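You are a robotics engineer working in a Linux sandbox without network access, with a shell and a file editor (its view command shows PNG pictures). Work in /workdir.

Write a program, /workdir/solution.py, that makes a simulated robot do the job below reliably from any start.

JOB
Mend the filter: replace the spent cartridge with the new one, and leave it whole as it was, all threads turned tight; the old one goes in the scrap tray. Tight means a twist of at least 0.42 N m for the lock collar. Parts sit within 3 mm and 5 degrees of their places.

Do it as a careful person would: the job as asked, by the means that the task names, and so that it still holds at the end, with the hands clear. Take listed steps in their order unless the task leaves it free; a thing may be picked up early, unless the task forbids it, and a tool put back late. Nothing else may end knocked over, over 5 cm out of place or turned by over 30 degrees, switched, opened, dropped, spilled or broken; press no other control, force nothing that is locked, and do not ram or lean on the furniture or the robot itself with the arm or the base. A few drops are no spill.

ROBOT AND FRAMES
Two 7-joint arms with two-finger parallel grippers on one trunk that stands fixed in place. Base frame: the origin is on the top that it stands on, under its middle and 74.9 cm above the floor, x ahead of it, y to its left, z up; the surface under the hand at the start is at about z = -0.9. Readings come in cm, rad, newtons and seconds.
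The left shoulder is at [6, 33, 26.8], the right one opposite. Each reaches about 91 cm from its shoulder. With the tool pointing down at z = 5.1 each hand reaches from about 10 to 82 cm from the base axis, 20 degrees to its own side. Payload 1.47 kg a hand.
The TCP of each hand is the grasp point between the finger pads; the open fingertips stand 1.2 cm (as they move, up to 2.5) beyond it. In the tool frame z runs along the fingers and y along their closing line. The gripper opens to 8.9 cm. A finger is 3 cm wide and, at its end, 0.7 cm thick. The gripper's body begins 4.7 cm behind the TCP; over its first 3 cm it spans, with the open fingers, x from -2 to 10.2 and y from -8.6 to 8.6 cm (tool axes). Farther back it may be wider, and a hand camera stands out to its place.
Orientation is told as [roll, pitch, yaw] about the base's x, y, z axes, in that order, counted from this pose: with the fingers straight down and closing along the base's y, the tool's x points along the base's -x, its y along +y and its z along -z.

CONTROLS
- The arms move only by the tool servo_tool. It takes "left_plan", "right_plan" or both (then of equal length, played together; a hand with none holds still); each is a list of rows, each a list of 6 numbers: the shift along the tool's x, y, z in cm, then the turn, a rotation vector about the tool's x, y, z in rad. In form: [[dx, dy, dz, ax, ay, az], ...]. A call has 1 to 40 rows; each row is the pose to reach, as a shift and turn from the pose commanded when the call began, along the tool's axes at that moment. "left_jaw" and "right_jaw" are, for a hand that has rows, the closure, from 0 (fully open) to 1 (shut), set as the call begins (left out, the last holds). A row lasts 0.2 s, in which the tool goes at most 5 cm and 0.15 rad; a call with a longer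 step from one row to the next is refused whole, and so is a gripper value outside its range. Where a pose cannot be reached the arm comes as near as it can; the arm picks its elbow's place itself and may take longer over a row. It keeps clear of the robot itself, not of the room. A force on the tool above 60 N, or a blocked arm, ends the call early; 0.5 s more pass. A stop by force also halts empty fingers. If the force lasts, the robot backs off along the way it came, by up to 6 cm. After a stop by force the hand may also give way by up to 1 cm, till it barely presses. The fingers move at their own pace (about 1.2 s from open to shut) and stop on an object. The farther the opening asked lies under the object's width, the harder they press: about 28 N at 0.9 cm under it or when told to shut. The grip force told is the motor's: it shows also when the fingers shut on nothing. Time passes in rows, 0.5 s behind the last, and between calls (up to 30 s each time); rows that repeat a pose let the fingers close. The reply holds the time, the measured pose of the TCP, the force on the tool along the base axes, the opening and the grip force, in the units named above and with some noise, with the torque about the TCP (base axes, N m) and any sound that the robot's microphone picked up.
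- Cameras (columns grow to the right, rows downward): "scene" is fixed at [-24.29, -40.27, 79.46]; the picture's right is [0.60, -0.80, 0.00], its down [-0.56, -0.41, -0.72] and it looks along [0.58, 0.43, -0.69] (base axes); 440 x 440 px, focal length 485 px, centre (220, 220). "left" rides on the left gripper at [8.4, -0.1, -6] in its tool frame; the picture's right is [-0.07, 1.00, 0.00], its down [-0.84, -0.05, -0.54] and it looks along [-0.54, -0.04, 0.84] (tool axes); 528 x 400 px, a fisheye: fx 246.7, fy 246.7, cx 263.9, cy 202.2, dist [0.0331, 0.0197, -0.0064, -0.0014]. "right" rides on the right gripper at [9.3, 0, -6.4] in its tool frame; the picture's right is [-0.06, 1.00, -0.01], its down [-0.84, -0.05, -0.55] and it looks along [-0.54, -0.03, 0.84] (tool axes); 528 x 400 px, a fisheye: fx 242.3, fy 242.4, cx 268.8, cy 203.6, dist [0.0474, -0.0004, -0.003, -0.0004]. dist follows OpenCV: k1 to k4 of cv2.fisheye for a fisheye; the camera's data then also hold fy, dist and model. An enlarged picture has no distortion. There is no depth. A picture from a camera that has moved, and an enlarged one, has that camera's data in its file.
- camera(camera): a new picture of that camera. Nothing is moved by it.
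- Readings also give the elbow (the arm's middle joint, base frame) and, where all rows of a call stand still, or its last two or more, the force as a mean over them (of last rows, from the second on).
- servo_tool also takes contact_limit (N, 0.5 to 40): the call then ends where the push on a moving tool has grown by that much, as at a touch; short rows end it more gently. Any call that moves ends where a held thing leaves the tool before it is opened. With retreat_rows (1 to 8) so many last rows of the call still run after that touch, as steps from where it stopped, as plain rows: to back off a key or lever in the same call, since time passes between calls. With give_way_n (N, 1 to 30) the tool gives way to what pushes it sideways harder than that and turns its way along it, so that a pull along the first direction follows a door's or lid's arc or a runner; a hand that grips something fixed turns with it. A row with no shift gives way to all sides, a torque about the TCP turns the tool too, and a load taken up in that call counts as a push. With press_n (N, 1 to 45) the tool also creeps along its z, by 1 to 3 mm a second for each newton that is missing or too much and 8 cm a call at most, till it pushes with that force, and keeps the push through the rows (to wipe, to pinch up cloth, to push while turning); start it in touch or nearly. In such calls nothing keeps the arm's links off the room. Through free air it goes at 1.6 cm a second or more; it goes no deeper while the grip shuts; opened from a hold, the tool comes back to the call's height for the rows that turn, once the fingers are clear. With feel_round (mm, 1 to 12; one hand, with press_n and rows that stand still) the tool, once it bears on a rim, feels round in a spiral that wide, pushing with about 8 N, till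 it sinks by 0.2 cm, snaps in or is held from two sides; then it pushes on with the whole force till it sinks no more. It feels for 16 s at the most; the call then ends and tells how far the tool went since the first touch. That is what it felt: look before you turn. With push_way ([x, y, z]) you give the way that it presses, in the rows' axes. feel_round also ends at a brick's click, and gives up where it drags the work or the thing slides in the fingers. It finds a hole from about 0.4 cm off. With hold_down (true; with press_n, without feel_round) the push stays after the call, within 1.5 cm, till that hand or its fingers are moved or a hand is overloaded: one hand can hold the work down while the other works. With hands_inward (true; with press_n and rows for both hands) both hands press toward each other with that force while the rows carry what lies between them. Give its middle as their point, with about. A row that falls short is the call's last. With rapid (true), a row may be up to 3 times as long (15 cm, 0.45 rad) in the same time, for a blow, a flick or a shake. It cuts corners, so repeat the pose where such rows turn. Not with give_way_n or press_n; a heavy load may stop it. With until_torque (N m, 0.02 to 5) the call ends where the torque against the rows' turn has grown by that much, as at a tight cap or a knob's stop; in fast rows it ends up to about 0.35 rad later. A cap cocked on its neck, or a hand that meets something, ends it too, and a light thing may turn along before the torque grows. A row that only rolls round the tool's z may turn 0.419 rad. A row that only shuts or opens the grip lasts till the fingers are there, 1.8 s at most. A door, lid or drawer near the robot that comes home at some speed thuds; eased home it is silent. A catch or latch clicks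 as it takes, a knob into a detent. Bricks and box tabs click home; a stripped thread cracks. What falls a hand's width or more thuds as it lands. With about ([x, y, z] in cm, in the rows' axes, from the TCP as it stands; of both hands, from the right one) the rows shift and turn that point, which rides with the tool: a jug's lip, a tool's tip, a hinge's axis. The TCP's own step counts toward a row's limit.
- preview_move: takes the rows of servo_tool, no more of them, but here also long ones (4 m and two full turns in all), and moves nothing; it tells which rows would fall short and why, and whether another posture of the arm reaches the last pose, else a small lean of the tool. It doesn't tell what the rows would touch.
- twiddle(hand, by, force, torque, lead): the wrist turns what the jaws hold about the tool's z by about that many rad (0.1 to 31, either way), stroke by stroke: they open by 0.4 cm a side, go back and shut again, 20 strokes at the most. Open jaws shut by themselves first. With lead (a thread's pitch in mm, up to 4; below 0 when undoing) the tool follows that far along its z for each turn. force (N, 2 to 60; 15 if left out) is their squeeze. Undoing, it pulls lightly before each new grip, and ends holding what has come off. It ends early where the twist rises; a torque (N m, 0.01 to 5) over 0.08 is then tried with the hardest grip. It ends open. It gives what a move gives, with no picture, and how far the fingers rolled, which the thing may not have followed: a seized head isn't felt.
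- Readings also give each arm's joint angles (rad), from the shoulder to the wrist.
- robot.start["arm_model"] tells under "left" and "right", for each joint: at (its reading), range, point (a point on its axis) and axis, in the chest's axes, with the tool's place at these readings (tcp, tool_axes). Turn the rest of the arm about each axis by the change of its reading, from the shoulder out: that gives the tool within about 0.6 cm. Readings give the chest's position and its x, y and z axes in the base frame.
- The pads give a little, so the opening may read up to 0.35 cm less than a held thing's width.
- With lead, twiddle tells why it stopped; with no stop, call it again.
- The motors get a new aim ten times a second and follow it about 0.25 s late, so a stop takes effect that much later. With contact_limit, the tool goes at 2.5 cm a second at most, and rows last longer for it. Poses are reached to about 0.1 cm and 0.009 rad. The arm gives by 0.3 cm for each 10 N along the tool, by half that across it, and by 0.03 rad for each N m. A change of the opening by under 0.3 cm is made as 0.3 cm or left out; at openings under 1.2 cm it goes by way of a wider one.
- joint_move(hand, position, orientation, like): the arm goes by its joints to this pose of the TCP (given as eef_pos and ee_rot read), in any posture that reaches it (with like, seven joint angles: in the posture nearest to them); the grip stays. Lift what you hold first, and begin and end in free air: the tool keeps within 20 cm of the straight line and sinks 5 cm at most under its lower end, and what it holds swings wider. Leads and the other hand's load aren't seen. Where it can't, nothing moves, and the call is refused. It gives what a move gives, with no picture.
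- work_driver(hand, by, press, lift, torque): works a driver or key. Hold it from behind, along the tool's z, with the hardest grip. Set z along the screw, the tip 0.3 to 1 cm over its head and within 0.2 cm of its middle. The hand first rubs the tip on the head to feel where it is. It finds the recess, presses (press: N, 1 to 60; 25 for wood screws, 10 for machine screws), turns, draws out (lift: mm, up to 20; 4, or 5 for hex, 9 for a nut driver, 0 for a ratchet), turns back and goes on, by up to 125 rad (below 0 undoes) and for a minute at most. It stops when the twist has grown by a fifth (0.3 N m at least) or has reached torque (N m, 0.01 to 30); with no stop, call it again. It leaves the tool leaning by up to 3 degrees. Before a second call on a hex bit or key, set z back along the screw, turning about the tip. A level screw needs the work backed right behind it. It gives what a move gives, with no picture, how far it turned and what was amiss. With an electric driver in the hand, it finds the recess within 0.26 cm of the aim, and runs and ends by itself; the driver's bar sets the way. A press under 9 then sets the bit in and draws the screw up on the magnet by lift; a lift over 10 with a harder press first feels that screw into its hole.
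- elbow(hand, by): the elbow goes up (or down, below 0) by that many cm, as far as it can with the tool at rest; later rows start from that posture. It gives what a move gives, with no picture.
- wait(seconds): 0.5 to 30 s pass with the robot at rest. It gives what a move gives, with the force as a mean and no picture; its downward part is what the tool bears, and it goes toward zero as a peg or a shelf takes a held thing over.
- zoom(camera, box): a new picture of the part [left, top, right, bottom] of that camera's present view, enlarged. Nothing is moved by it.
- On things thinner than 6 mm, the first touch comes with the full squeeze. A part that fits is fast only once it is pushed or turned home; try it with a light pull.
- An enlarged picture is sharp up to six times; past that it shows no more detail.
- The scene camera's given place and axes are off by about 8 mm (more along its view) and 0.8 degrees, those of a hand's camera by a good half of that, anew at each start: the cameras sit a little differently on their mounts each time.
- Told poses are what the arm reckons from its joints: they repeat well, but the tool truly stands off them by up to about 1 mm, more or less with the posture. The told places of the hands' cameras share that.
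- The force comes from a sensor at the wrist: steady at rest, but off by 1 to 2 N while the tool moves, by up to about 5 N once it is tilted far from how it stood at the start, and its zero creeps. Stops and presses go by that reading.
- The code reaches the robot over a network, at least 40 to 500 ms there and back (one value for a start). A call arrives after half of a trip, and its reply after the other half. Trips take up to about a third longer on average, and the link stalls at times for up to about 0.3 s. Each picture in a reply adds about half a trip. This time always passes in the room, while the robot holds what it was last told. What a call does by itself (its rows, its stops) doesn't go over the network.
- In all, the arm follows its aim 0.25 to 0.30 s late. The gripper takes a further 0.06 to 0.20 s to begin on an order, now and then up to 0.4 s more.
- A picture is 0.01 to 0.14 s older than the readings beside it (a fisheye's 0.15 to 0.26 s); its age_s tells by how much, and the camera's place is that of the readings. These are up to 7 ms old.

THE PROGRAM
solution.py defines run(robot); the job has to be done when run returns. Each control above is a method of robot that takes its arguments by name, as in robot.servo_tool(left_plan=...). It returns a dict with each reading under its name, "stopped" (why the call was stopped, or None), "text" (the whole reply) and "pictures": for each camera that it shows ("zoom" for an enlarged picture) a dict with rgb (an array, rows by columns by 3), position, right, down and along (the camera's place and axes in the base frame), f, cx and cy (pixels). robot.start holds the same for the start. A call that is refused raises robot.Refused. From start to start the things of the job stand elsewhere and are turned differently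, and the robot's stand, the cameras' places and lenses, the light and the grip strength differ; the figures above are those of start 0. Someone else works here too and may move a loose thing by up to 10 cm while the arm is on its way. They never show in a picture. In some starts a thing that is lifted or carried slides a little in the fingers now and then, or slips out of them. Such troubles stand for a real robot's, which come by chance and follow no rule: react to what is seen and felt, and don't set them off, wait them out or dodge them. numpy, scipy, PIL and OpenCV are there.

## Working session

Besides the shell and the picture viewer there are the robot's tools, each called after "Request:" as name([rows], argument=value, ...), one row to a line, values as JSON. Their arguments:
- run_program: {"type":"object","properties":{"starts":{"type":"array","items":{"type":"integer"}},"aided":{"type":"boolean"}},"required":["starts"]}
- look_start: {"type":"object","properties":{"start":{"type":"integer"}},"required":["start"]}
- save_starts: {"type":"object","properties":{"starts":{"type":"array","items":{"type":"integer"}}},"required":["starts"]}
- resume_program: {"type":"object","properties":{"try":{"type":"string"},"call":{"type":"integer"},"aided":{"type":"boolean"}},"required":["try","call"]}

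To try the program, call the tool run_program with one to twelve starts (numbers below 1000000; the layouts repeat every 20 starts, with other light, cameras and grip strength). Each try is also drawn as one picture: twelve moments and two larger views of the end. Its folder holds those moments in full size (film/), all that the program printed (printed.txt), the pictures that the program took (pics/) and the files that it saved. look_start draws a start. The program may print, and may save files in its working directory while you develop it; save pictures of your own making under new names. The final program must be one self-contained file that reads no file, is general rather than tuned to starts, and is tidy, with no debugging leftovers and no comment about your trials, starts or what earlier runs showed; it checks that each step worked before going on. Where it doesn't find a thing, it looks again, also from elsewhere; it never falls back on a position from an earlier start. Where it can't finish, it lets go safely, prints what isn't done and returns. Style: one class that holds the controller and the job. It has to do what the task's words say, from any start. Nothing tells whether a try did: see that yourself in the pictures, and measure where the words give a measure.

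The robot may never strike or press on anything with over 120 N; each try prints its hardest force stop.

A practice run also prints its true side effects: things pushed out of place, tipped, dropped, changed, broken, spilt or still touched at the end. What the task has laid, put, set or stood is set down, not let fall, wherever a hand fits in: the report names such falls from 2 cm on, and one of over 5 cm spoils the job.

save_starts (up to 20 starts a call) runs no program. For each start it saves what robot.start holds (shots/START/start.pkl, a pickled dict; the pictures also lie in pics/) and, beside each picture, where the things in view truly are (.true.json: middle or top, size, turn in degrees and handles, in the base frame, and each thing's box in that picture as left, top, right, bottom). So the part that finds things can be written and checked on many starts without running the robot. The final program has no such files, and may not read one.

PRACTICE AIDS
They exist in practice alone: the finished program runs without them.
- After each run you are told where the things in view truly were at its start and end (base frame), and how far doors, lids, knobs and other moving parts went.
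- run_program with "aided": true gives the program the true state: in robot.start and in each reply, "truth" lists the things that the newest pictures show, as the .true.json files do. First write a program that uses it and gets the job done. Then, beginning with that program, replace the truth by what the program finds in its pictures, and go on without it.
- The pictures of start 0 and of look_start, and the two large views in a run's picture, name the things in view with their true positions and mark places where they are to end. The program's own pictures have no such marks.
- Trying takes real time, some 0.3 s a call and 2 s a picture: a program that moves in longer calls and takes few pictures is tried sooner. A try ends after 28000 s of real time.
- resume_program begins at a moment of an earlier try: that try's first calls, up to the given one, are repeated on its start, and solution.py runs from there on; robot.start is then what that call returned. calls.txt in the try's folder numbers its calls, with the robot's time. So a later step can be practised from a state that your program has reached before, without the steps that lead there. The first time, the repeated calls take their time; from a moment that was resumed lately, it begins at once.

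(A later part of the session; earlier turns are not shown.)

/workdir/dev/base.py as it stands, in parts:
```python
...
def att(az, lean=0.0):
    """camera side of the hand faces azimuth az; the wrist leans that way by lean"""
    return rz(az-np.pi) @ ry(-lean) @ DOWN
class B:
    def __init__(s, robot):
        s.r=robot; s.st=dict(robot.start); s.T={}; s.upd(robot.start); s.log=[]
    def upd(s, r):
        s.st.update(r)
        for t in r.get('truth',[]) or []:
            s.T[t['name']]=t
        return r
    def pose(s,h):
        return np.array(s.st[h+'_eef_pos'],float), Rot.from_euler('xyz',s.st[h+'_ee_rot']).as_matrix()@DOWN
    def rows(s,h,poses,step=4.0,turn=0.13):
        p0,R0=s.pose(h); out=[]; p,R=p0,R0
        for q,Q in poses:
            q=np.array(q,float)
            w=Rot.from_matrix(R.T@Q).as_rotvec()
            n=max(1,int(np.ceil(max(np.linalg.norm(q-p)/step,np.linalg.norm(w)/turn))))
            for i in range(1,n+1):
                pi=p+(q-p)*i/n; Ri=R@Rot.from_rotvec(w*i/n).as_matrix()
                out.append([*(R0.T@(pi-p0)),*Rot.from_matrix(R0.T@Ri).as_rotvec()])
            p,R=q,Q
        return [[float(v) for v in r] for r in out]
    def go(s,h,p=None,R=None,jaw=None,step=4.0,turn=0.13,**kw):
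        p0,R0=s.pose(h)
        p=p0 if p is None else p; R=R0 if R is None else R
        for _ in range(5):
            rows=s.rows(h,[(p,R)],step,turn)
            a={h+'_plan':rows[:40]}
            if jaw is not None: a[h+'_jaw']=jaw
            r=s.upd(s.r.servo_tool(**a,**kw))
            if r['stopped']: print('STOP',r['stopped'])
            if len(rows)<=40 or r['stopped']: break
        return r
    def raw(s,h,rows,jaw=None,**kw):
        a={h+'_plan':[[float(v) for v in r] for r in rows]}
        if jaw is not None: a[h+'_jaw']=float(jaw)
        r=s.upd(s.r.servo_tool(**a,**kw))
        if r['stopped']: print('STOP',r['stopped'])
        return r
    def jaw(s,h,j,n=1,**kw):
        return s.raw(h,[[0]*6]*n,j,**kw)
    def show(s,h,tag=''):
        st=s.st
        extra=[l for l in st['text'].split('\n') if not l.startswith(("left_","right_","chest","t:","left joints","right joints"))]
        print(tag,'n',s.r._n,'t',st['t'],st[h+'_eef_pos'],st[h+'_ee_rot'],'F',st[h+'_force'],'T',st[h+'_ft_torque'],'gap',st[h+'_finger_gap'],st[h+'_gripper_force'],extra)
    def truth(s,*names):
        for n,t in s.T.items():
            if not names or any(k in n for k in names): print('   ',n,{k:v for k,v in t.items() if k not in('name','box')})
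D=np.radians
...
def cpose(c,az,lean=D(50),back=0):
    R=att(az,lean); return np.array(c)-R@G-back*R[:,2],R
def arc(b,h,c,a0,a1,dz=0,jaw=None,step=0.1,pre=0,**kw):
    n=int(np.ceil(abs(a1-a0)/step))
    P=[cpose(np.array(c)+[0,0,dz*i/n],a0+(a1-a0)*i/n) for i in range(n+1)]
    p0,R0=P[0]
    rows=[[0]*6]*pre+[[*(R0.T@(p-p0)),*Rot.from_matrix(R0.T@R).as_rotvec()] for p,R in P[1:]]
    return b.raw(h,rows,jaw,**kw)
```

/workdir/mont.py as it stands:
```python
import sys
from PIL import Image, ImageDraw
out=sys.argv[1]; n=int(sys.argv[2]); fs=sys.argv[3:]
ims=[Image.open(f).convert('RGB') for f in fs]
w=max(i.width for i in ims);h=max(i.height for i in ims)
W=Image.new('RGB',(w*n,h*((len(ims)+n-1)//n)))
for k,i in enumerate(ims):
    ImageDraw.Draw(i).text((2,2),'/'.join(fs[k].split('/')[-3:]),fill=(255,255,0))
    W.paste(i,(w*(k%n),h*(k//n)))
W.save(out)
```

```bash
cd /workdir; cat runs/005*/printed.txt | sed "s/'size': \[[^]]*\],//" | cut -c1-170
```

```text
grip n 5 t 52.5 [27.71, -0.51, 5.52] [0.004, -0.873, 1.225] F [-0.9, -0.8, 4.2] T [-0.04, 0.08, 0.09] gap 5.96 27.3 []
turn n 6 t 55.9 [28.85, -0.16, 5.62] [0.006, -0.875, 2.445] F [-4.6, -0.6, 7.5] T [0.03, -0.13, 0.02] gap 5.96 27.0 []
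    lock collar {'centre': [28.1, 0.6, 5.0],  'yaw': 54.0, 'tilt': 0, 'foot_top_z': [4.0, 6.0]}
pull n 8 t 57.4 [28.85, -0.16, 5.62] [0.005, -0.874, 2.442] F [-2.4, 0.7, -2.8] T [-0.02, -0.38, -0.04] gap 5.96 27.2 []
grip n 13 t 65.3 [27.73, -0.49, 5.52] [0.0, -0.873, 1.223] F [0.3, -0.3, 0.6] T [0.08, -0.01, 0.12] gap 5.92 27.4 []
turn n 14 t 68.7 [28.82, -0.15, 5.6] [0.0, -0.875, 2.45] F [-4.3, 2.0, 5.6] T [0.05, -0.24, -0.03] gap 5.92 27.2 []
    lock collar {'centre': [28.1, 0.6, 5.0],  'yaw': 125.0, 'tilt': 0, 'foot_top_z': [4.0, 6.0]}
pull n 16 t 70.2 [28.82, -0.15, 5.6] [0.0, -0.875, 2.448] F [-2.1, 2.9, -2.0] T [0.02, -0.36, -0.06] gap 5.92 27.1 []
grip n 21 t 78.9 [27.71, -0.55, 5.6] [-0.002, -0.873, 1.227] F [0.6, 0.0, 0.5] T [-0.08, 0.07, 0.12] gap 5.88 26.7 []
turn n 22 t 82.2 [28.89, -0.19, 5.67] [-0.003, -0.874, 2.452] F [-5.1, 1.2, 8.9] T [0.09, -0.23, -0.02] gap 5.88 26.9 []
    lock collar {'centre': [28.1, 0.6, 5.1],  'yaw': -164.0, 'tilt': 0, 'foot_top_z': [4.1, 6.1]}
pull n 24 t 83.8 [28.88, -0.19, 5.67] [-0.003, -0.874, 2.451] F [-3.6, 3.3, 0.4] T [0.07, -0.33, 0.01] gap 5.88 27.1 []
grip n 29 t 92.5 [27.7, -0.54, 5.66] [0.002, -0.872, 1.225] F [-2.4, -0.1, 3.4] T [-0.08, 0.06, 0.12] gap 5.88 27.0 []
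turn n 30 t 95.9 [28.88, -0.19, 5.72] [0.0, -0.876, 2.45] F [-4.2, 0.1, 5.9] T [0.04, -0.12, -0.02] gap 5.88 27.8 []
    lock collar {'centre': [28.1, 0.6, 5.1],  'yaw': -95.0, 'tilt': 0, 'foot_top_z': [4.1, 6.1]}
pull n 32 t 97.5 [28.87, -0.19, 5.73] [0.0, -0.874, 2.449] F [-2.0, 1.9, -3.4] T [0.09, -0.08, 0.02] gap 5.88 27.0 []
grip n 37 t 105.9 [27.69, -0.47, 5.69] [0.002, -0.876, 1.222] F [-2.2, 0.9, 0.7] T [0.03, 0.03, 0.07] gap 5.92 27.3 []
turn n 38 t 109.3 [28.85, -0.15, 5.75] [0.004, -0.876, 2.442] F [-6.0, -1.6, 6.3] T [0.17, 0.06, 0.0] gap 5.92 27.3 []
    lock collar {'centre': [28.1, 0.6, 5.2],  'yaw': -26.0, 'tilt': 0, 'foot_top_z': [4.2, 6.2]}
pull n 40 t 110.9 [28.84, -0.15, 5.75] [0.003, -0.876, 2.438] F [-3.2, -1.0, -3.0] T [0.25, 0.04, -0.01] gap 5.92 27.6 []
grip n 45 t 119.2 [27.71, -0.5, 5.77] [-0.002, -0.873, 1.232] F [-1.5, 1.9, 2.7] T [-0.02, 0.06, 0.1] gap 5.92 27.9 []
turn n 46 t 122.6 [28.85, -0.18, 5.85] [-0.004, -0.874, 2.45] F [-5.0, 0.1, 5.9] T [0.37, -0.3, 0.05] gap 5.92 26.9 []
    lock collar {'centre': [28.1, 0.6, 5.3],  'yaw': 43.0, 'tilt': 0, 'foot_top_z': [4.3, 6.3]}
pull n 48 t 124.2 [28.84, -0.18, 5.85] [-0.002, -0.874, 2.449] F [-3.2, 2.2, -3.4] T [0.34, -0.24, 0.01] gap 5.92 27.2 []
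grip n 53 t 132.3 [27.67, -0.61, 5.83] [0.0, -0.876, 1.229] F [0.5, -0.5, 0.6] T [0.03, 0.08, 0.14] gap 5.96 27.5 []
turn n 54 t 135.6 [28.94, -0.21, 5.92] [0.002, -0.874, 2.449] F [-2.8, -0.7, 3.0] T [0.08, -0.04, 0.0] gap 5.96 26.9 []
    lock collar {'centre': [28.1, 0.6, 5.3],  'yaw': 114.0, 'tilt': 0, 'foot_top_z': [4.3, 6.3]}
pull n 56 t 137.2 [28.94, -0.21, 5.92] [0.002, -0.873, 2.447] F [-2.4, -1.1, -5.6] T [0.09, -0.04, 0.06] gap 5.96 26.8 []
grip n 61 t 145.7 [27.7, -0.49, 5.85] [0.005, -0.874, 1.222] F [0.0, -0.3, 0.4] T [0.05, 0.06, 0.09] gap 5.96 27.5 []
turn n 62 t 149.0 [28.85, -0.16, 5.93] [0.009, -0.878, 2.444] F [-4.9, -3.7, 7.5] T [0.05, -0.16, 0.0] gap 5.96 27.0 []
    lock collar {'centre': [28.1, 0.6, 5.4],  'yaw': -177.0, 'tilt': 0, 'foot_top_z': [4.4, 6.4]}
pull n 64 t 150.6 [28.85, -0.16, 5.94] [0.009, -0.878, 2.442] F [-2.6, -1.3, -3.1] T [0.1, -0.14, 0.04] gap 5.96 27.4 []
grip n 69 t 158.6 [27.7, -0.53, 5.9] [-0.005, -0.878, 1.227] F [0.2, -0.4, 0.5] T [0.05, 0.05, 0.11] gap 5.96 27.5 []
turn n 70 t 161.9 [28.86, -0.19, 5.94] [-0.002, -0.875, 2.447] F [-3.2, 2.7, 4.8] T [0.2, 0.05, 0.02] gap 5.96 26.9 []
    lock collar {'centre': [28.1, 0.6, 5.4],  'yaw': -107.0, 'tilt': 0, 'foot_top_z': [4.4, 6.4]}
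pull n 72 t 163.5 [28.86, -0.18, 5.95] [-0.002, -0.875, 2.45] F [-1.1, 2.9, -2.7] T [0.11, -0.05, -0.05] gap 5.96 27.3 []
grip n 77 t 171.6 [27.72, -0.5, 6.03] [0.01, -0.873, 1.216] F [-2.0, 1.1, 0.7] T [0.02, 0.06, 0.1] gap 5.96 27.0 []
turn n 78 t 174.9 [28.85, -0.13, 6.11] [0.012, -0.874, 2.443] F [-5.2, 1.6, 6.2] T [0.08, -0.05, 0.02] gap 5.96 27.2 []
    lock collar {'centre': [28.1, 0.6, 5.5],  'yaw': -37.0, 'tilt': 0, 'foot_top_z': [4.5, 6.5]}
pull n 80 t 176.5 [28.85, -0.14, 6.11] [0.011, -0.874, 2.442] F [-2.9, 2.8, -3.2] T [0.14, -0.15, 0.0] gap 5.96 26.8 []
grip n 85 t 184.8 [27.7, -0.51, 6.04] [-0.003, -0.871, 1.225] F [2.0, 1.9, 0.3] T [-0.04, 0.05, 0.08] gap 5.96 26.9 []
turn n 86 t 188.1 [28.9, -0.18, 6.12] [-0.002, -0.873, 2.457] F [-3.4, 2.1, 7.3] T [0.1, -0.16, -0.05] gap 5.96 27.3 []
    lock collar {'centre': [28.1, 0.6, 5.6],  'yaw': 33.0, 'tilt': 0, 'foot_top_z': [4.5, 6.6]}
pull n 88 t 189.8 [28.9, -0.18, 6.12] [-0.002, -0.873, 2.457] F [-1.1, 4.0, -2.4] T [0.15, -0.13, -0.02] gap 5.96 26.9 []
grip n 93 t 198.4 [27.7, -0.52, 6.21] [0.011, -0.873, 1.211] F [0.3, -0.6, 0.7] T [0.02, 0.08, 0.11] gap 5.92 27.0 []
turn n 94 t 201.8 [28.89, -0.18, 6.26] [0.016, -0.876, 2.436] F [-2.7, 3.5, 3.6] T [-0.11, 0.1, -0.07] gap 5.92 27.9 []
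    lock collar {'centre': [28.1, 0.6, 5.6],  'yaw': 104.0, 'tilt': 0, 'foot_top_z': [4.6, 6.6]}
pull n 96 t 203.4 [28.89, -0.18, 6.26] [0.016, -0.874, 2.437] F [-2.8, 2.4, -1.0] T [-0.12, 0.04, -0.01] gap 5.92 27.4 []
```

```bash
cd /workdir; cat > dev/e3.py <<'E'
def run(robot):
    b=B(robot); h='right'
    c=np.array([28.1,0.6,5.6])
    for k in range(10):
        b.jaw(h,0.15)
        arc(b,h,c,D(-40),D(-110),step=0.14)
        b.go(h,*cpose(c,D(-110)))
        b.jaw(h,1.0,1)
        arc(b,h,c,D(-110),D(-40),dz=0.05); b.show(h,'turn')
        R=b.pose(h)[1]
        b.raw(h,[[*(R.T@[0,0,0.45]),0,0,0]]*3); b.show(h,'pull')
        b.upd(robot.camera(camera=h)); b.truth('collar')
        if b.st[h+'_force'][2]>-2.5: break
        c[2]=b.T['lock collar']['centre'][2]
        b.raw(h,[[*(R.T@[0,0,-0.45]),0,0,0]]*1)
E
cat dev/base.py dev/e3.py > solution.py; tail -3 runs/005*/calls.txt
```

```text
123 202.0 s camera
124 203.4 s servo_tool
125 204.3 s servo_tool
```

Request:
resume_program(try="005_start5", call=125, aided=true)

```text
start 5: the program ran to its end; ended at 269 s after 39 calls; force stops 0; side effects: sf collar is still touched; picture: runs/006_start5/film.png
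truly, at the start (base frame, cm): new cartridge middle [43.8, -22.7, 4.2], turned 73.0 degrees; filter bowl middle [28.1, 0.6, 10.1], turned -76.0 degrees; lock collar middle [28.1, 0.6, 4.9], turned -76.0 degrees; scrap top [31.9, 15.5, 0.1], turned -79.0 degrees; leaflet middle [58.3, 6.5, 14.1], turned -63.0 degrees; scrap tray middle [31.9, 15.5, 1.2], turned -79.0 degrees
truly, at the end (base frame, cm): new cartridge middle [43.8, -22.7, 4.2], turned 73.0 degrees; filter bowl middle [28.3, 0.6, 10.1], turned -77.0 degrees; lock collar middle [28.4, 0.6, 6.2], turned 91.0 degrees; scrap top [31.9, 15.5, 0.1], turned -79.0 degrees; scrap tray middle [31.9, 15.5, 1.2], turned -79.0 degrees; leaflet middle [58.3, 6.5, 14.1], turned -63.0 degrees
turn n 6 t 215.4 [28.93, -0.23, 6.2] [0.005, -0.873, 2.443] F [-3.1, -0.5, 2.9] T [0.11, -0.03, -0.02] gap 5.88 27.5 []
pull n 7 t 216.7 [28.93, -0.23, 6.2] [0.005, -0.873, 2.44] F [-0.2, 2.4, -9.4] T [0.12, -0.09, -0.02] gap 5.88 27.6 []
    lock collar {'centre': [28.1, 0.6, 5.7], 'size': [6.0, 6.0, 2.0], 'yaw': 174.0, 'tilt': 0, 'foot_top_z': [4.7, 6.7]}
turn n 14 t 228.1 [28.96, -0.26, 6.3] [0.009, -0.874, 2.436] F [-2.7, 0.9, 3.4] T [-0.1, 0.07, -0.01] gap 5.92 27.5 []
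pull n 15 t 229.4 [28.96, -0.26, 6.31] [0.007, -0.874, 2.436] F [-0.4, 3.0, -8.8] T [-0.02, 0.0, 0.0] gap 5.92 27.2 []
    lock collar {'centre': [28.1, 0.6, 5.7], 'size': [6.0, 6.0, 2.0], 'yaw': -117.0, 'tilt': 0, 'foot_top_z': [4.7, 6.7]}
turn n 22 t 240.9 [28.9, -0.22, 6.32] [0.003, -0.873, 2.448] F [-3.9, 2.7, 6.0] T [0.07, -0.05, -0.03] gap 5.92 26.8 []
pull n 23 t 242.2 [28.9, -0.23, 6.32] [0.002, -0.873, 2.445] F [-0.2, 4.0, -8.8] T [0.14, -0.13, -0.04] gap 5.92 27.0 []
    lock collar {'centre': [28.1, 0.6, 5.8], 'size': [6.0, 6.0, 2.0], 'yaw': -46.0, 'tilt': 0, 'foot_top_z': [4.8, 6.8]}
turn n 30 t 254.1 [28.86, -0.17, 6.38] [0.011, -0.873, 2.437] F [-4.8, 2.2, 3.4] T [-0.16, 0.06, -0.01] gap 5.96 26.9 []
pull n 31 t 255.4 [28.86, -0.18, 6.38] [0.011, -0.873, 2.435] F [-1.0, 4.2, -9.2] T [-0.12, 0.06, -0.01] gap 5.96 27.0 []
    lock collar {'centre': [28.1, 0.6, 5.8], 'size': [6.0, 6.0, 2.0], 'yaw': 22.0, 'tilt': 0, 'foot_top_z': [4.8, 6.9]}
turn n 38 t 267.4 [28.91, -0.22, 6.38] [0.007, -0.873, 2.44] F [-4.9, -0.1, 3.9] T [0.05, -0.08, 0.03] gap 5.96 27.7 []
pull n 39 t 268.8 [29.19, -0.22, 6.77] [0.005, -0.873, 2.435] F [-0.6, -0.7, 0.4] T [0.02, 0.0, 0.04] gap 5.96 27.5 []
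    lock collar {'centre': [28.4, 0.6, 6.2], 'size': [6.0, 6.0, 2.0], 'yaw': 91.0, 'tilt': 0, 'foot_top_z': [5.2, 7.3]}
```

```bash
cd /workdir; tail -2 runs/006*/calls.txt
```

```text
163 268.8 s servo_tool
164 268.9 s camera
```

```bash
cd /workdir; cat >> dev/base.py <<'E'
def project(c,P):
    v=np.atleast_2d(P)-c['position']; x,y,z=v@c['right'],v@c['down'],v@c['along']
    if c.get('model')=='fisheye':
        r=np.hypot(x,y); t=np.arctan2(r,z); k=c['dist']; d=t*(1+k[0]*t**2+k[1]*t**4+k[2]*t**6+k[3]*t**8)/np.maximum(r,1e-9)
        return np.stack([c['cx']+c['f']*x*d,c['cy']+c['fy']*y*d],1)
    return np.stack([c['cx']+c['f']*x/z,c['cy']+c['f']*y/z],1)
def zoomat(b,cam,P,half):
    c=b.upd(b.r.camera(camera=cam))['pictures'][cam] if cam!='scene' else b.scene
    u,v=project(c,P)[0]; w=half*c['f']/np.linalg.norm(np.array(P)-c['position'])
    r=b.upd(b.r.zoom(camera=cam,box=[float(u-w),float(v-w),float(u+w),float(v+w)]))
    return r['pictures']['zoom']
E
cat > dev/e4.py <<'E'
def run(robot):
    b=B(robot); h='right'; b.scene=robot.camera(camera='scene')['pictures']['scene']
    c=np.array([28.1,0.6,5.9])
    b.go(h,*cpose(c,D(-40))); b.show(h)
    b.jaw(h,0)
    b.go(h,*cpose(c,D(-40),back=8)); 
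    zoomat(b,h,c+[0,0,2],10); b.truth('collar','bowl')
    b.go(h,b.pose(h)[0]+[0,0,12])
    b.go(h,[28.1,0.6,22],att(D(-40)))
    z=zoomat(b,h,c+[0,0,2],10); print({k:v for k,v in z.items() if k!='rgb'},z['rgb'].shape)
    b.go(h,[28.1,0.6,12.8],att(D(-40)),contact_limit=6); b.show(h)
    b.jaw(h,1); b.show(h)
    b.go(h,[28.1,0.6,14],att(D(-40)),step=0.3); b.show(h)
    b.go(h,[28.1,0.6,18],att(D(-40)),step=1); b.show(h)
    zoomat(b,'scene',c+[0,0,6],12); b.truth()
    b.go(h,[28.1,0.6,26],att(D(-40)),step=1); b.show(h)
    zoomat(b,'scene',c+[0,0,10],14); b.truth()
    b.go(h,[20,-16,26],att(D(-40)),step=2); b.show(h)
    zoomat(b,'scene',c+[0,0,2],8);
    b.go(h,[20,-16,11],att(D(-40)),step=2); b.show(h)
    b.go(h,[20,-16,6],att(D(-40)),step=0.2,contact_limit=4); b.show(h)
    b.jaw(h,0.2); b.show(h)
    b.go(h,[20,-16,24],att(D(-40)),step=2); b.show(h)
    zoomat(b,h,[20,-16,4],8)
    b.go(h,*cpose(c+[0,0,6],D(-60),back=10)); 
    zoomat(b,h,c+[0,0,1],8); b.truth()
E
cat dev/base.py dev/e4.py > solution.py
```

```text
(no output)
```

Request:
resume_program(try="006_start5", call=164, aided=true)

```text
start 5: the program ran to its end; ended at 309 s after 28 calls; force stops 0; side effects: none; picture: runs/007_start5/film.png
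truly, at the start (base frame, cm): new cartridge middle [43.8, -22.7, 4.2], turned 73.0 degrees; filter bowl middle [28.1, 0.6, 10.1], turned -76.0 degrees; lock collar middle [28.1, 0.6, 4.9], turned -76.0 degrees; scrap top [31.9, 15.5, 0.1], turned -79.0 degrees; leaflet middle [58.3, 6.5, 14.1], turned -63.0 degrees; scrap tray middle [31.9, 15.5, 1.2], turned -79.0 degrees
truly, at the end (base frame, cm): new cartridge middle [43.8, -22.7, 4.2], turned 73.0 degrees; sediment screen middle [28.1, 0.6, 11.5], turned -71.0 degrees; filter bowl middle [20.0, -15.9, 4.9], turned -73.0 degrees; lock collar middle [20.1, -15.8, 0.8], turned 101.0 degrees; spent cartridge middle [28.1, 0.6, 8.2], turned -75.0 degrees; scrap top [31.9, 15.5, 0.1], turned -79.0 degrees; scrap tray middle [31.9, 15.5, 1.2], turned -79.0 degrees; leaflet middle [58.3, 6.5, 14.1], turned -63.0 degrees
, 'size': [6.0, 6.0, 2.0], 'yaw': 101.0, 'tilt': 0, 'foot_top_z': [17.1, 19.1]}
    scrap {'top': [31.9, 15.5, 0.1], 'size': [13.0, 11.0], 'yaw': -79.0}
    scrap tray {'centre': [31.9, 15.5, 1.2], 'size': [13.6, 11.6, 2.8], 'yaw': -79.0, 'tilt': 0, 'foot_top_z': [-0.2, 2.6]}
    leaflet {'centre': [58.3, 6.5, 14.1], 'size': [45.4, 20.8, 28.7], 'yaw': -63.0, 'tilt': 0, 'foot_top_z': [-0.2, 28.4]}
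    spent cartridge {'centre': [28.1, 0.6, 8.2], 'size': [3.7, 3.7, 8.8], 'yaw': -75.0, 'tilt': 0, 'foot_top_z': [3.8, 12.6]}
    sediment screen {'centre': [28.1, 0.6, 11.5], 'size': [2.9, 2.9, 3.0], 'yaw': -71.0, 'tilt': 0, 'foot_top_z': [10.0, 13.0]}
 n 19 t 293.9 [20.02, -15.95, 25.97] [0.002, -0.007, 2.44] F [0.2, 0.4, -0.6] T [-0.04, 0.05, 0.02] gap 4.44 27.4 []
 n 21 t 296.5 [19.94, -16.07, 11.0] [-0.003, 0.002, 2.44] F [0.1, -0.1, -0.5] T [0.02, 0.03, 0.03] gap 4.44 27.6 []
STOP stopped in row 20 (right hand): the force on the tool changed by as much as was asked; the commanded pose now lies on the row's line, as far along as the tool got
 n 22 t 301.2 [20.03, -15.94, 7.58] [0.0, 0.0, 2.442] F [0.3, 0.2, 0.8] T [-0.03, 0.02, 0.02] gap 4.44 27.5 ["stopped in row 20 (right hand): the force on the tool changed by as much as was asked; the commanded pose now lies on the row's line, as far along as the tool got"]
 n 23 t 302.8 [20.02, -15.95, 7.58] [0.0, 0.0, 2.442] F [0.2, 0.2, -0.1] T [-0.02, 0.05, 0.02] gap 7.15 0.1 []
 n 24 t 305.3 [20.05, -16.05, 24.01] [0.0, 0.0, 2.44] F [-0.1, 0.1, -0.3] T [0.0, 0.01, 0.01] gap 7.12 0.0 []
    new cartridge {'centre': [43.8, -22.7, 4.2], 'size': [3.7, 3.7, 8.8], 'yaw': 73.0, 'tilt': 0, 'foot_top_z': [-0.2, 8.6]}
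    filter bowl {'centre': [20.0, -15.9, 4.9], 'size': [5.2, 5.2, 10.2], 'yaw': -73.0, 'tilt': 0, 'foot_top_z': [-0.2, 10.0]}
    lock collar {'centre': [20.1, -15.8, 0.8], 'size': [6.0, 6.0, 2.0], 'yaw': 101.0, 'tilt': 0, 'foot_top_z': [-0.2, 1.8]}
    scrap {'top': [31.9, 15.5, 0.1], 'size': [13.0, 11.0], 'yaw': -79.0}
    scrap tray {'centre': [31.9, 15.5, 1.2], 'size': [13.6, 11.6, 2.8], 'yaw': -79.0, 'tilt': 0, 'foot_top_z': [-0.2, 2.6]}
    leaflet {'centre': [58.3, 6.5, 14.1], 'size': [45.4, 20.8, 28.7], 'yaw': -63.0, 'tilt': 0, 'foot_top_z': [-0.2, 28.4]}
    spent cartridge {'centre': [28.1, 0.6, 8.2], 'size': [3.7, 3.7, 8.8], 'yaw': -75.0, 'tilt': 0, 'foot_top_z': [3.8, 12.6]}
    sediment screen {'centre': [28.1, 0.6, 11.5], 'size': [2.9, 2.9, 3.0], 'yaw': -71.0, 'tilt': 0, 'foot_top_z': [10.0, 13.0]}
```

```bash
cd /workdir; tail -2 runs/007*/calls.txt; grep -v -e leaflet -e scrap -e 'new cart' runs/007*/printed.txt | head -22| cut -c1-330; python3 mont.py pics/m.png 4 runs/007*/pics/*zoom.png
```

```text
191 308.3 s camera
192 308.6 s zoom
 n 3 t 270.2 [28.85, -0.15, 6.41] [0.004, -0.873, 2.447] F [-2.5, 0.4, 0.7] T [0.0, -0.01, 0.05] gap 6.0 27.7 []
    filter bowl {'centre': [28.1, 0.6, 10.1], 'size': [5.2, 5.2, 10.2], 'yaw': -73.0, 'tilt': 0, 'foot_top_z': [5.0, 15.2]}
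    lock collar {'centre': [28.1, 0.6, 5.8], 'size': [6.0, 6.0, 2.0], 'yaw': 101.0, 'tilt': 0, 'foot_top_z': [4.8, 6.9]}
{'position': array([35.29, -5.29, 28.35]), 'right': array([-0.664, -0.741,  0.098]), 'down': array([-0.588,  0.599,  0.544]), 'along': array([-0.462,  0.303, -0.834]), 'f': 497.7, 'cx': 312.0, 'cy': 362.6, 'age_s': 0.222} (528, 528, 3)
 n 12 t 282.1 [28.04, 0.53, 12.8] [0.002, -0.002, 2.44] F [-0.1, 0.2, 0.2] T [-0.02, 0.01, 0.02] gap 8.88 0.0 []
 n 13 t 284.6 [28.05, 0.49, 12.78] [0.0, 0.002, 2.44] F [0.2, 0.0, 0.4] T [0.0, 0.05, 0.01] gap 4.44 27.3 []
 n 14 t 286.4 [28.11, 0.6, 14.01] [0.0, 0.002, 2.449] F [0.0, 0.4, -0.5] T [-0.05, 0.02, 0.01] gap 4.44 27.4 []
 n 15 t 287.9 [28.1, 0.63, 17.98] [0.005, 0.002, 2.44] F [0.4, -0.1, -1.0] T [0.02, 0.06, 0.02] gap 4.44 27.3 []
    filter bowl {'centre': [28.1, 0.7, 15.3], 'size': [5.2, 5.2, 10.2], 'yaw': -73.0, 'tilt': 0, 'foot_top_z': [10.1, 20.4]}
    lock collar {'centre': [28.1, 0.6, 10.1], 'size': [6.0, 6.0, 2.0], 'yaw': 101.0, 'tilt': 0, 'foot_top_z': [9.0, 11.1]}
    spent cartridge {'centre': [28.1, 0.6, 8.2], 'size': [3.7, 3.7, 8.8], 'yaw': -75.0, 'tilt': 0, 'foot_top_z': [3.8, 12.6]}
 n 17 t 290.9 [28.07, 0.57, 26.01] [-0.003, 0.002, 2.449] F [0.1, 0.2, -0.6] T [-0.01, 0.04, 0.02] gap 4.44 27.5 []
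    filter bowl {'centre': [28.1, 0.7, 23.3], 'size': [5.2, 5.2, 10.2], 'yaw': -73.0, 'tilt': 0, 'foot_top_z': [18.2, 28.4]}
    lock collar {'centre': [28.1, 0.6, 18.1], 'size': [6.0, 6.0, 2.0], 'yaw': 101.0, 'tilt': 0, 'foot_top_z': [17.1, 19.1]}
    spent cartridge {'centre': [28.1, 0.6, 8.2], 'size': [3.7, 3.7, 8.8], 'yaw': -75.0, 'tilt': 0, 'foot_top_z': [3.8, 12.6]}
    sediment screen {'centre': [28.1, 0.6, 11.5], 'size': [2.9, 2.9, 3.0], 'yaw': -71.0, 'tilt': 0, 'foot_top_z': [10.0, 13.0]}
 n 19 t 293.9 [20.02, -15.95, 25.97] [0.002, -0.007, 2.44] F [0.2, 0.4, -0.6] T [-0.04, 0.05, 0.02] gap 4.44 27.4 []
 n 21 t 296.5 [19.94, -16.07, 11.0] [-0.003, 0.002, 2.44] F [0.1, -0.1, -0.5] T [0.02, 0.03, 0.03] gap 4.44 27.6 []
STOP stopped in row 20 (right hand): the force on the tool changed by as much as was asked; the commanded pose now lies on the row's line, as far along as the tool got
 n 22 t 301.2 [20.03, -15.94, 7.58] [0.0, 0.0, 2.442] F [0.3, 0.2, 0.8] T [-0.03, 0.02, 0.02] gap 4.44 27.5 ["stopped in row 20 (right hand): the force on the tool changed by as much as was asked; the commanded pose now lies on the row's line, as far along as the tool got"]
 n 23 t 302.8 [20.02, -15.95, 7.58] [0.0, 0.0, 2.442] F [0.2, 0.2, -0.1] T [-0.02, 0.05, 0.02] gap 7.15 0.1 []
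 n 24 t 305.3 [20.05, -16.05, 24.01] [0.0, 0.0, 2.44] F [-0.1, 0.1, -0.3] T [0.0, 0.01, 0.01] gap 7.12 0.0 []
```

View /workdir/pics/m.png

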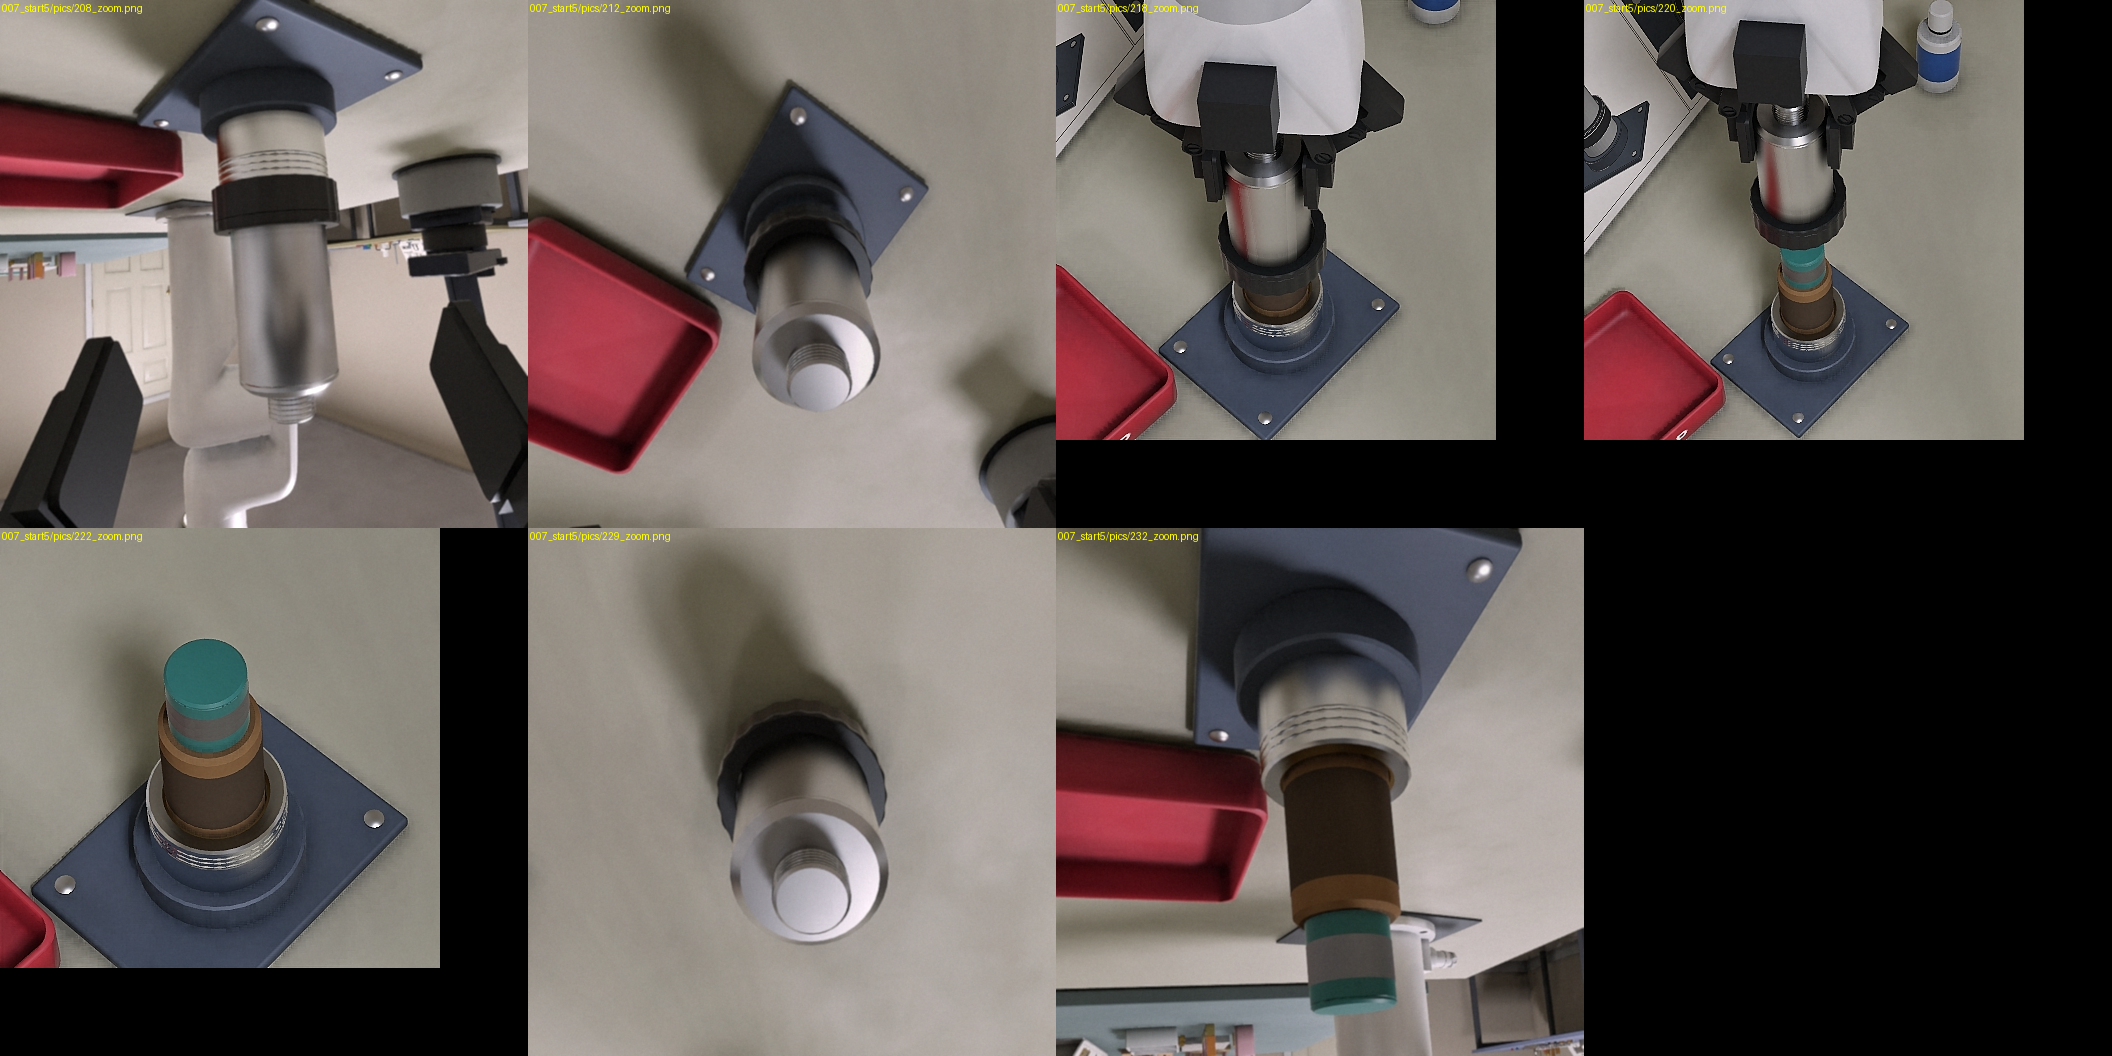

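```bash
cd /workdir
python3 - <<'E'
s=open('/workdir/dev/base.py').read()
s=s.replace("s.upd(robot.start); s.log=[]","s.upd(robot.start); s.log=[]\n        if 'left_eef_pos' not in s.st: s.upd(robot.wait(seconds=0.5))\n        s.cmd={h:s.pose(h) for h in ('left','right')}")
s=s.replace("p0,R0=s.pose(h); out=[]","p0,R0=s.cmd[h]; out=[]")
i=s.index("    def go("); j=s.index("    def jaw(")
s=s[:i]+'''    def go(s,h,p=None,R=None,jaw=None,step=4.0,turn=0.13,**kw):
        p0,R0=s.cmd[h]
        p=p0 if p is None else p; R=R0 if R is None else R
        for _ in range(9):
            rows=s.rows(h,[(p,R)],step,turn)
            r=s.raw(h,rows[:40],jaw,**kw)
            if len(rows)<=40 or r['stopped']: break
        return r
    def by(s,h,d,**kw): return s.go(h,s.cmd[h][0]+d,**kw)
    def raw(s,h,rows,jaw=None,**kw):
        a={h+'_plan':[[float(v) for v in r] for r in rows]}
        if jaw is not None: a[h+'_jaw']=float(jaw)
        r=s.upd(s.r.servo_tool(**a,**kw))
        p0,R0=s.cmd[h]; row=np.array(rows[-1],float)
        if r['stopped']:
            A=np.vstack([np.zeros(6),rows]); t=np.linspace(0,len(rows),len(rows)*50+1)
            A=np.stack([np.interp(t,np.arange(len(rows)+1),A[:,i]) for i in range(6)],1)
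            p,R=s.pose(h); m=np.r_[R0.T@(p-p0),Rot.from_matrix(R0.T@R).as_rotvec()]
            row=A[np.argmin(np.linalg.norm((A-m)*[1,1,1,10,10,10],axis=1))]
        s.cmd[h]=(p0+R0@row[:3],R0@Rot.from_rotvec(row[3:]).as_matrix())
        if 'press_n' in kw or 'give_way_n' in kw: s.cmd[h]=s.pose(h)
        return r
'''+s[j:]
s=s.replace("print(tag,'n'","extra=[e[:90] for e in extra]\n        print(tag,'n'")
open('/workdir/dev/base.py','w').write(s)
E
cat > dev/e5.py <<'E'
def run(robot):
    b=B(robot); h='right'; b.scene=robot.camera(camera='scene')['pictures']['scene']
    c=np.array([28.1,0.6,0]); R=att(D(-60)); Z=np.array([0,0,1.0])
    def tr(*n): b.upd(robot.camera(camera='scene')); b.truth(*n)
    def wiggle(tag):
        p=b.cmd[h][0].copy()
        for d in (R[:,1],-R[:,1]):
            b.go(h,p+d*0.8,step=0.08,contact_limit=2); print(tag,'wiggle',(b.pose(h)[0]-p)@R,b.st[h+'_force'],bool(b.st['stopped']))
            b.go(h,p)
    b.go(h,c+Z*20,R); b.show(h)
    b.go(h,c+Z*13.3,R,jaw=0.4,step=2); b.show(h)
    b.jaw(h,1-2.6/8.9); b.show(h,'screen')
    b.by(h,Z*0.5,step=0.1); b.show(h)
    wiggle('screen')
    b.by(h,Z*5,step=1); b.show(h); tr('screen','spent')
    zoomat(b,h,c+Z*14,4)
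    b.go(h,[32,-14,18.8]); b.go(h,[32,-14,4]); b.go(h,[32,-14,2],step=0.15,contact_limit=3); b.show(h); b.jaw(h,0.3); b.go(h,[32,-14,18.8]); tr('screen')
    b.go(h,c+Z*19,R);  zoomat(b,h,c+Z*9,5)
    b.go(h,c+Z*10,R,step=2); b.show(h)
    b.jaw(h,1); b.show(h,'old')
    for k in range(3): b.by(h,Z*0.2,step=0.1); b.show(h)
    wiggle('old')
    b.by(h,Z*3,step=1); b.show(h); tr('spent')
    zoomat(b,h,c+Z*9,6)
    b.go(h,[31.9,15.5,13.6]); b.go(h,[31.9,15.5,7.5]); b.go(h,[31.9,15.5,5],step=0.15,contact_limit=3); b.show(h); b.jaw(h,0.2); b.by(h,Z*12); tr('spent')
    b.go(h,c+Z*15-R[:,0]*4,R);  zoomat(b,h,c+Z*4,5)
    b.go(h,[43.8,-22.7,15]);zoomat(b,h,[43.8,-22.7,5],6); b.go(h,[43.8,-22.7,6],step=2); b.jaw(h,1); b.show(h,'new'); b.by(h,Z*8); b.go(h,c+Z*14); tr('new')
    b.go(h,c+Z*11.7); b.go(h,c+Z*9,step=0.15,contact_limit=3); b.show(h); tr('new')
E
cat dev/base.py dev/e5.py > solution.py
```

```text
(no output)
```

Request:
resume_program(try="007_start5", call=192, aided=true)

```text
start 5: the program ran to its end; ended at 377 s after 55 calls; force stops 1, the hardest at 60 N; side effects: sf cartridge is still touched; picture: runs/008_start5/film.png
truly, at the start (base frame, cm): new cartridge middle [43.8, -22.7, 4.2], turned 73.0 degrees; filter bowl middle [28.1, 0.6, 10.1], turned -76.0 degrees; lock collar middle [28.1, 0.6, 4.9], turned -76.0 degrees; scrap top [31.9, 15.5, 0.1], turned -79.0 degrees; leaflet middle [58.3, 6.5, 14.1], turned -63.0 degrees; scrap tray middle [31.9, 15.5, 1.2], turned -79.0 degrees
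truly, at the end (base frame, cm): new cartridge middle [28.2, 0.7, 9.2], turned 73.0 degrees; sediment screen middle [32.1, -14.0, 1.3], turned -72.0 degrees; filter bowl middle [20.0, -15.9, 4.9], turned -73.0 degrees; lock collar middle [20.1, -15.8, 0.8], turned 101.0 degrees; spent cartridge middle [31.9, 15.5, 4.5], turned -76.0 degrees; scrap top [31.9, 15.5, 0.1], turned -79.0 degrees; scrap tray middle [31.9, 15.5, 1.2], turned -79.0 degrees; leaflet middle [58.3, 6.5, 14.1], turned -63.0 degrees
11, 0.02] gap 2.83 16.1 []
    sediment screen {'centre': [28.1, 0.6, 17.0], 'size': [2.9, 2.9, 3.0], 'yaw': -72.0, 'tilt': 0, 'foot_top_z': [15.5, 18.5]}
    spent cartridge {'centre': [28.1, 0.6, 8.2], 'size': [3.7, 3.7, 8.8], 'yaw': -76.0, 'tilt': 0, 'foot_top_z': [3.8, 12.6]}
 n 17 t 331.7 [32.01, -13.98, 3.06] [0.005, 0.0, 2.094] F [0.2, 0.0, 0.7] T [-0.01, 0.05, 0.03] gap 2.83 16.0 ['stopped in row 9 (right hand): the force on the tool changed by as much as was asked; the ']
    sediment screen {'centre': [32.1, -14.0, 1.3], 'size': [2.9, 2.9, 3.0], 'yaw': -72.0, 'tilt': 0, 'foot_top_z': [-0.2, 2.8]}
 n 24 t 339.0 [28.03, 0.63, 10.03] [0.005, 0.0, 2.094] F [0.3, 0.0, 0.3] T [0.01, 0.07, 0.03] gap 6.17 0.1 []
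old n 25 t 340.7 [28.03, 0.6, 9.99] [0.005, 0.0, 2.094] F [0.5, 0.1, 0.3] T [0.0, 0.09, 0.03] gap 3.67 28.3 []
 n 26 t 341.8 [28.1, 0.54, 10.13] [0.005, 0.0, 2.094] F [-0.6, 0.6, -1.5] T [0.05, 0.09, 0.02] gap 3.67 27.7 []
 n 27 t 343.0 [28.09, 0.57, 10.37] [0.005, 0.0, 2.094] F [0.0, 0.1, -1.3] T [0.03, 0.08, 0.01] gap 3.67 27.3 []
 n 28 t 344.2 [28.09, 0.55, 10.53] [0.005, 0.0, 2.094] F [0.1, 0.1, -1.4] T [0.01, 0.06, 0.01] gap 3.67 28.4 []
old wiggle [-0.027  0.146  0.01 ] [0.8, 1.0, -1.1] True
old wiggle [-0.031 -0.006  0.09 ] [-0.8, -0.2, -1.5] True
 n 33 t 350.5 [28.15, 0.63, 13.67] [0.005, 0.0, 2.094] F [0.2, 0.1, -1.3] T [0.0, 0.05, 0.02] gap 3.67 28.3 []
    spent cartridge {'centre': [28.2, 0.6, 11.8], 'size': [3.7, 3.7, 8.8], 'yaw': -76.0, 'tilt': 0, 'foot_top_z': [7.4, 16.2]}
 n 39 t 358.1 [31.95, 15.5, 6.37] [0.005, 0.0, 2.093] F [0.3, 0.4, 0.4] T [0.0, 0.04, 0.03] gap 3.67 28.1 ['stopped in row 10 (right hand): the force on the tool changed by as much as was asked; the']
    spent cartridge {'centre': [31.9, 15.5, 4.5], 'size': [3.7, 3.7, 8.8], 'yaw': -76.0, 'tilt': 0, 'foot_top_z': [0.1, 8.9]}
new n 50 t 369.9 [43.83, -22.68, 3.9] [0.007, 0.002, 2.093] F [-0.6, -1.0, 0.7] T [0.05, 0.05, 0.03] gap 3.67 28.1 ['stops so far: 1, the hardest at 60 N']
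    new cartridge {'centre': [28.2, 0.7, 12.1], 'size': [3.7, 3.7, 8.8], 'yaw': 73.0, 'tilt': 0, 'foot_top_z': [7.7, 16.5]}
 n 55 t 376.9 [28.21, 0.53, 8.89] [0.009, -0.004, 2.091] F [0.2, 0.3, -1.8] T [-0.03, 0.04, 0.03] gap 3.67 27.7 ['stops so far: 1, the hardest at 60 N', 'stopped in row 7 (right hand): the force on the tool changed by as much as was asked; the ']
    new cartridge {'centre': [28.2, 0.6, 9.2], 'size': [3.7, 3.7, 8.8], 'yaw': 73.0, 'tilt': 0, 'foot_top_z': [4.7, 13.6]}
```

```bash
cd /workdir; tail -1 runs/008*/calls.txt; head -3 runs/008*/printed.txt; cat > mont.py <<'E'
import sys,os
from PIL import Image, ImageDraw
out=sys.argv[1]; n=int(sys.argv[2]); fs=sys.argv[3:]
k=float(os.environ.get('K',0.6))
ims=[Image.open(f).convert('RGB') for f in fs]
ims=[i.resize((int(i.width*k),int(i.height*k)),Image.LANCZOS) for i in ims]
w=max(i.width for i in ims);h=max(i.height for i in ims)
W=Image.new('RGB',(w*n,h*((len(ims)+n-1)//n)))
for k,i in enumerate(ims):
    ImageDraw.Draw(i).text((2,2),'/'.join(fs[k].split('/')[-3:]),fill=(255,255,0))
    W.paste(i,(w*(k%n),h*(k//n)))
W.save(out)
E
python3 mont.py pics/m.png 5 runs/008*/pics/*zoom.png
```

```text
247 377.0 s camera
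 n 3 t 311.1 [28.08, 0.61, 19.98] [0.0, -0.004, 2.096] F [0.1, 0.0, 0.1] T [0.01, 0.05, 0.01] gap 7.15 0.0 []
 n 4 t 312.6 [28.09, 0.6, 13.29] [0.002, -0.002, 2.095] F [0.2, 0.0, 0.2] T [0.0, 0.05, 0.02] gap 5.35 0.1 []
screen n 5 t 315.2 [28.08, 0.59, 13.26] [0.0, -0.002, 2.095] F [0.0, 0.1, 0.3] T [-0.02, 0.01, 0.02] gap 2.83 16.2 []
```

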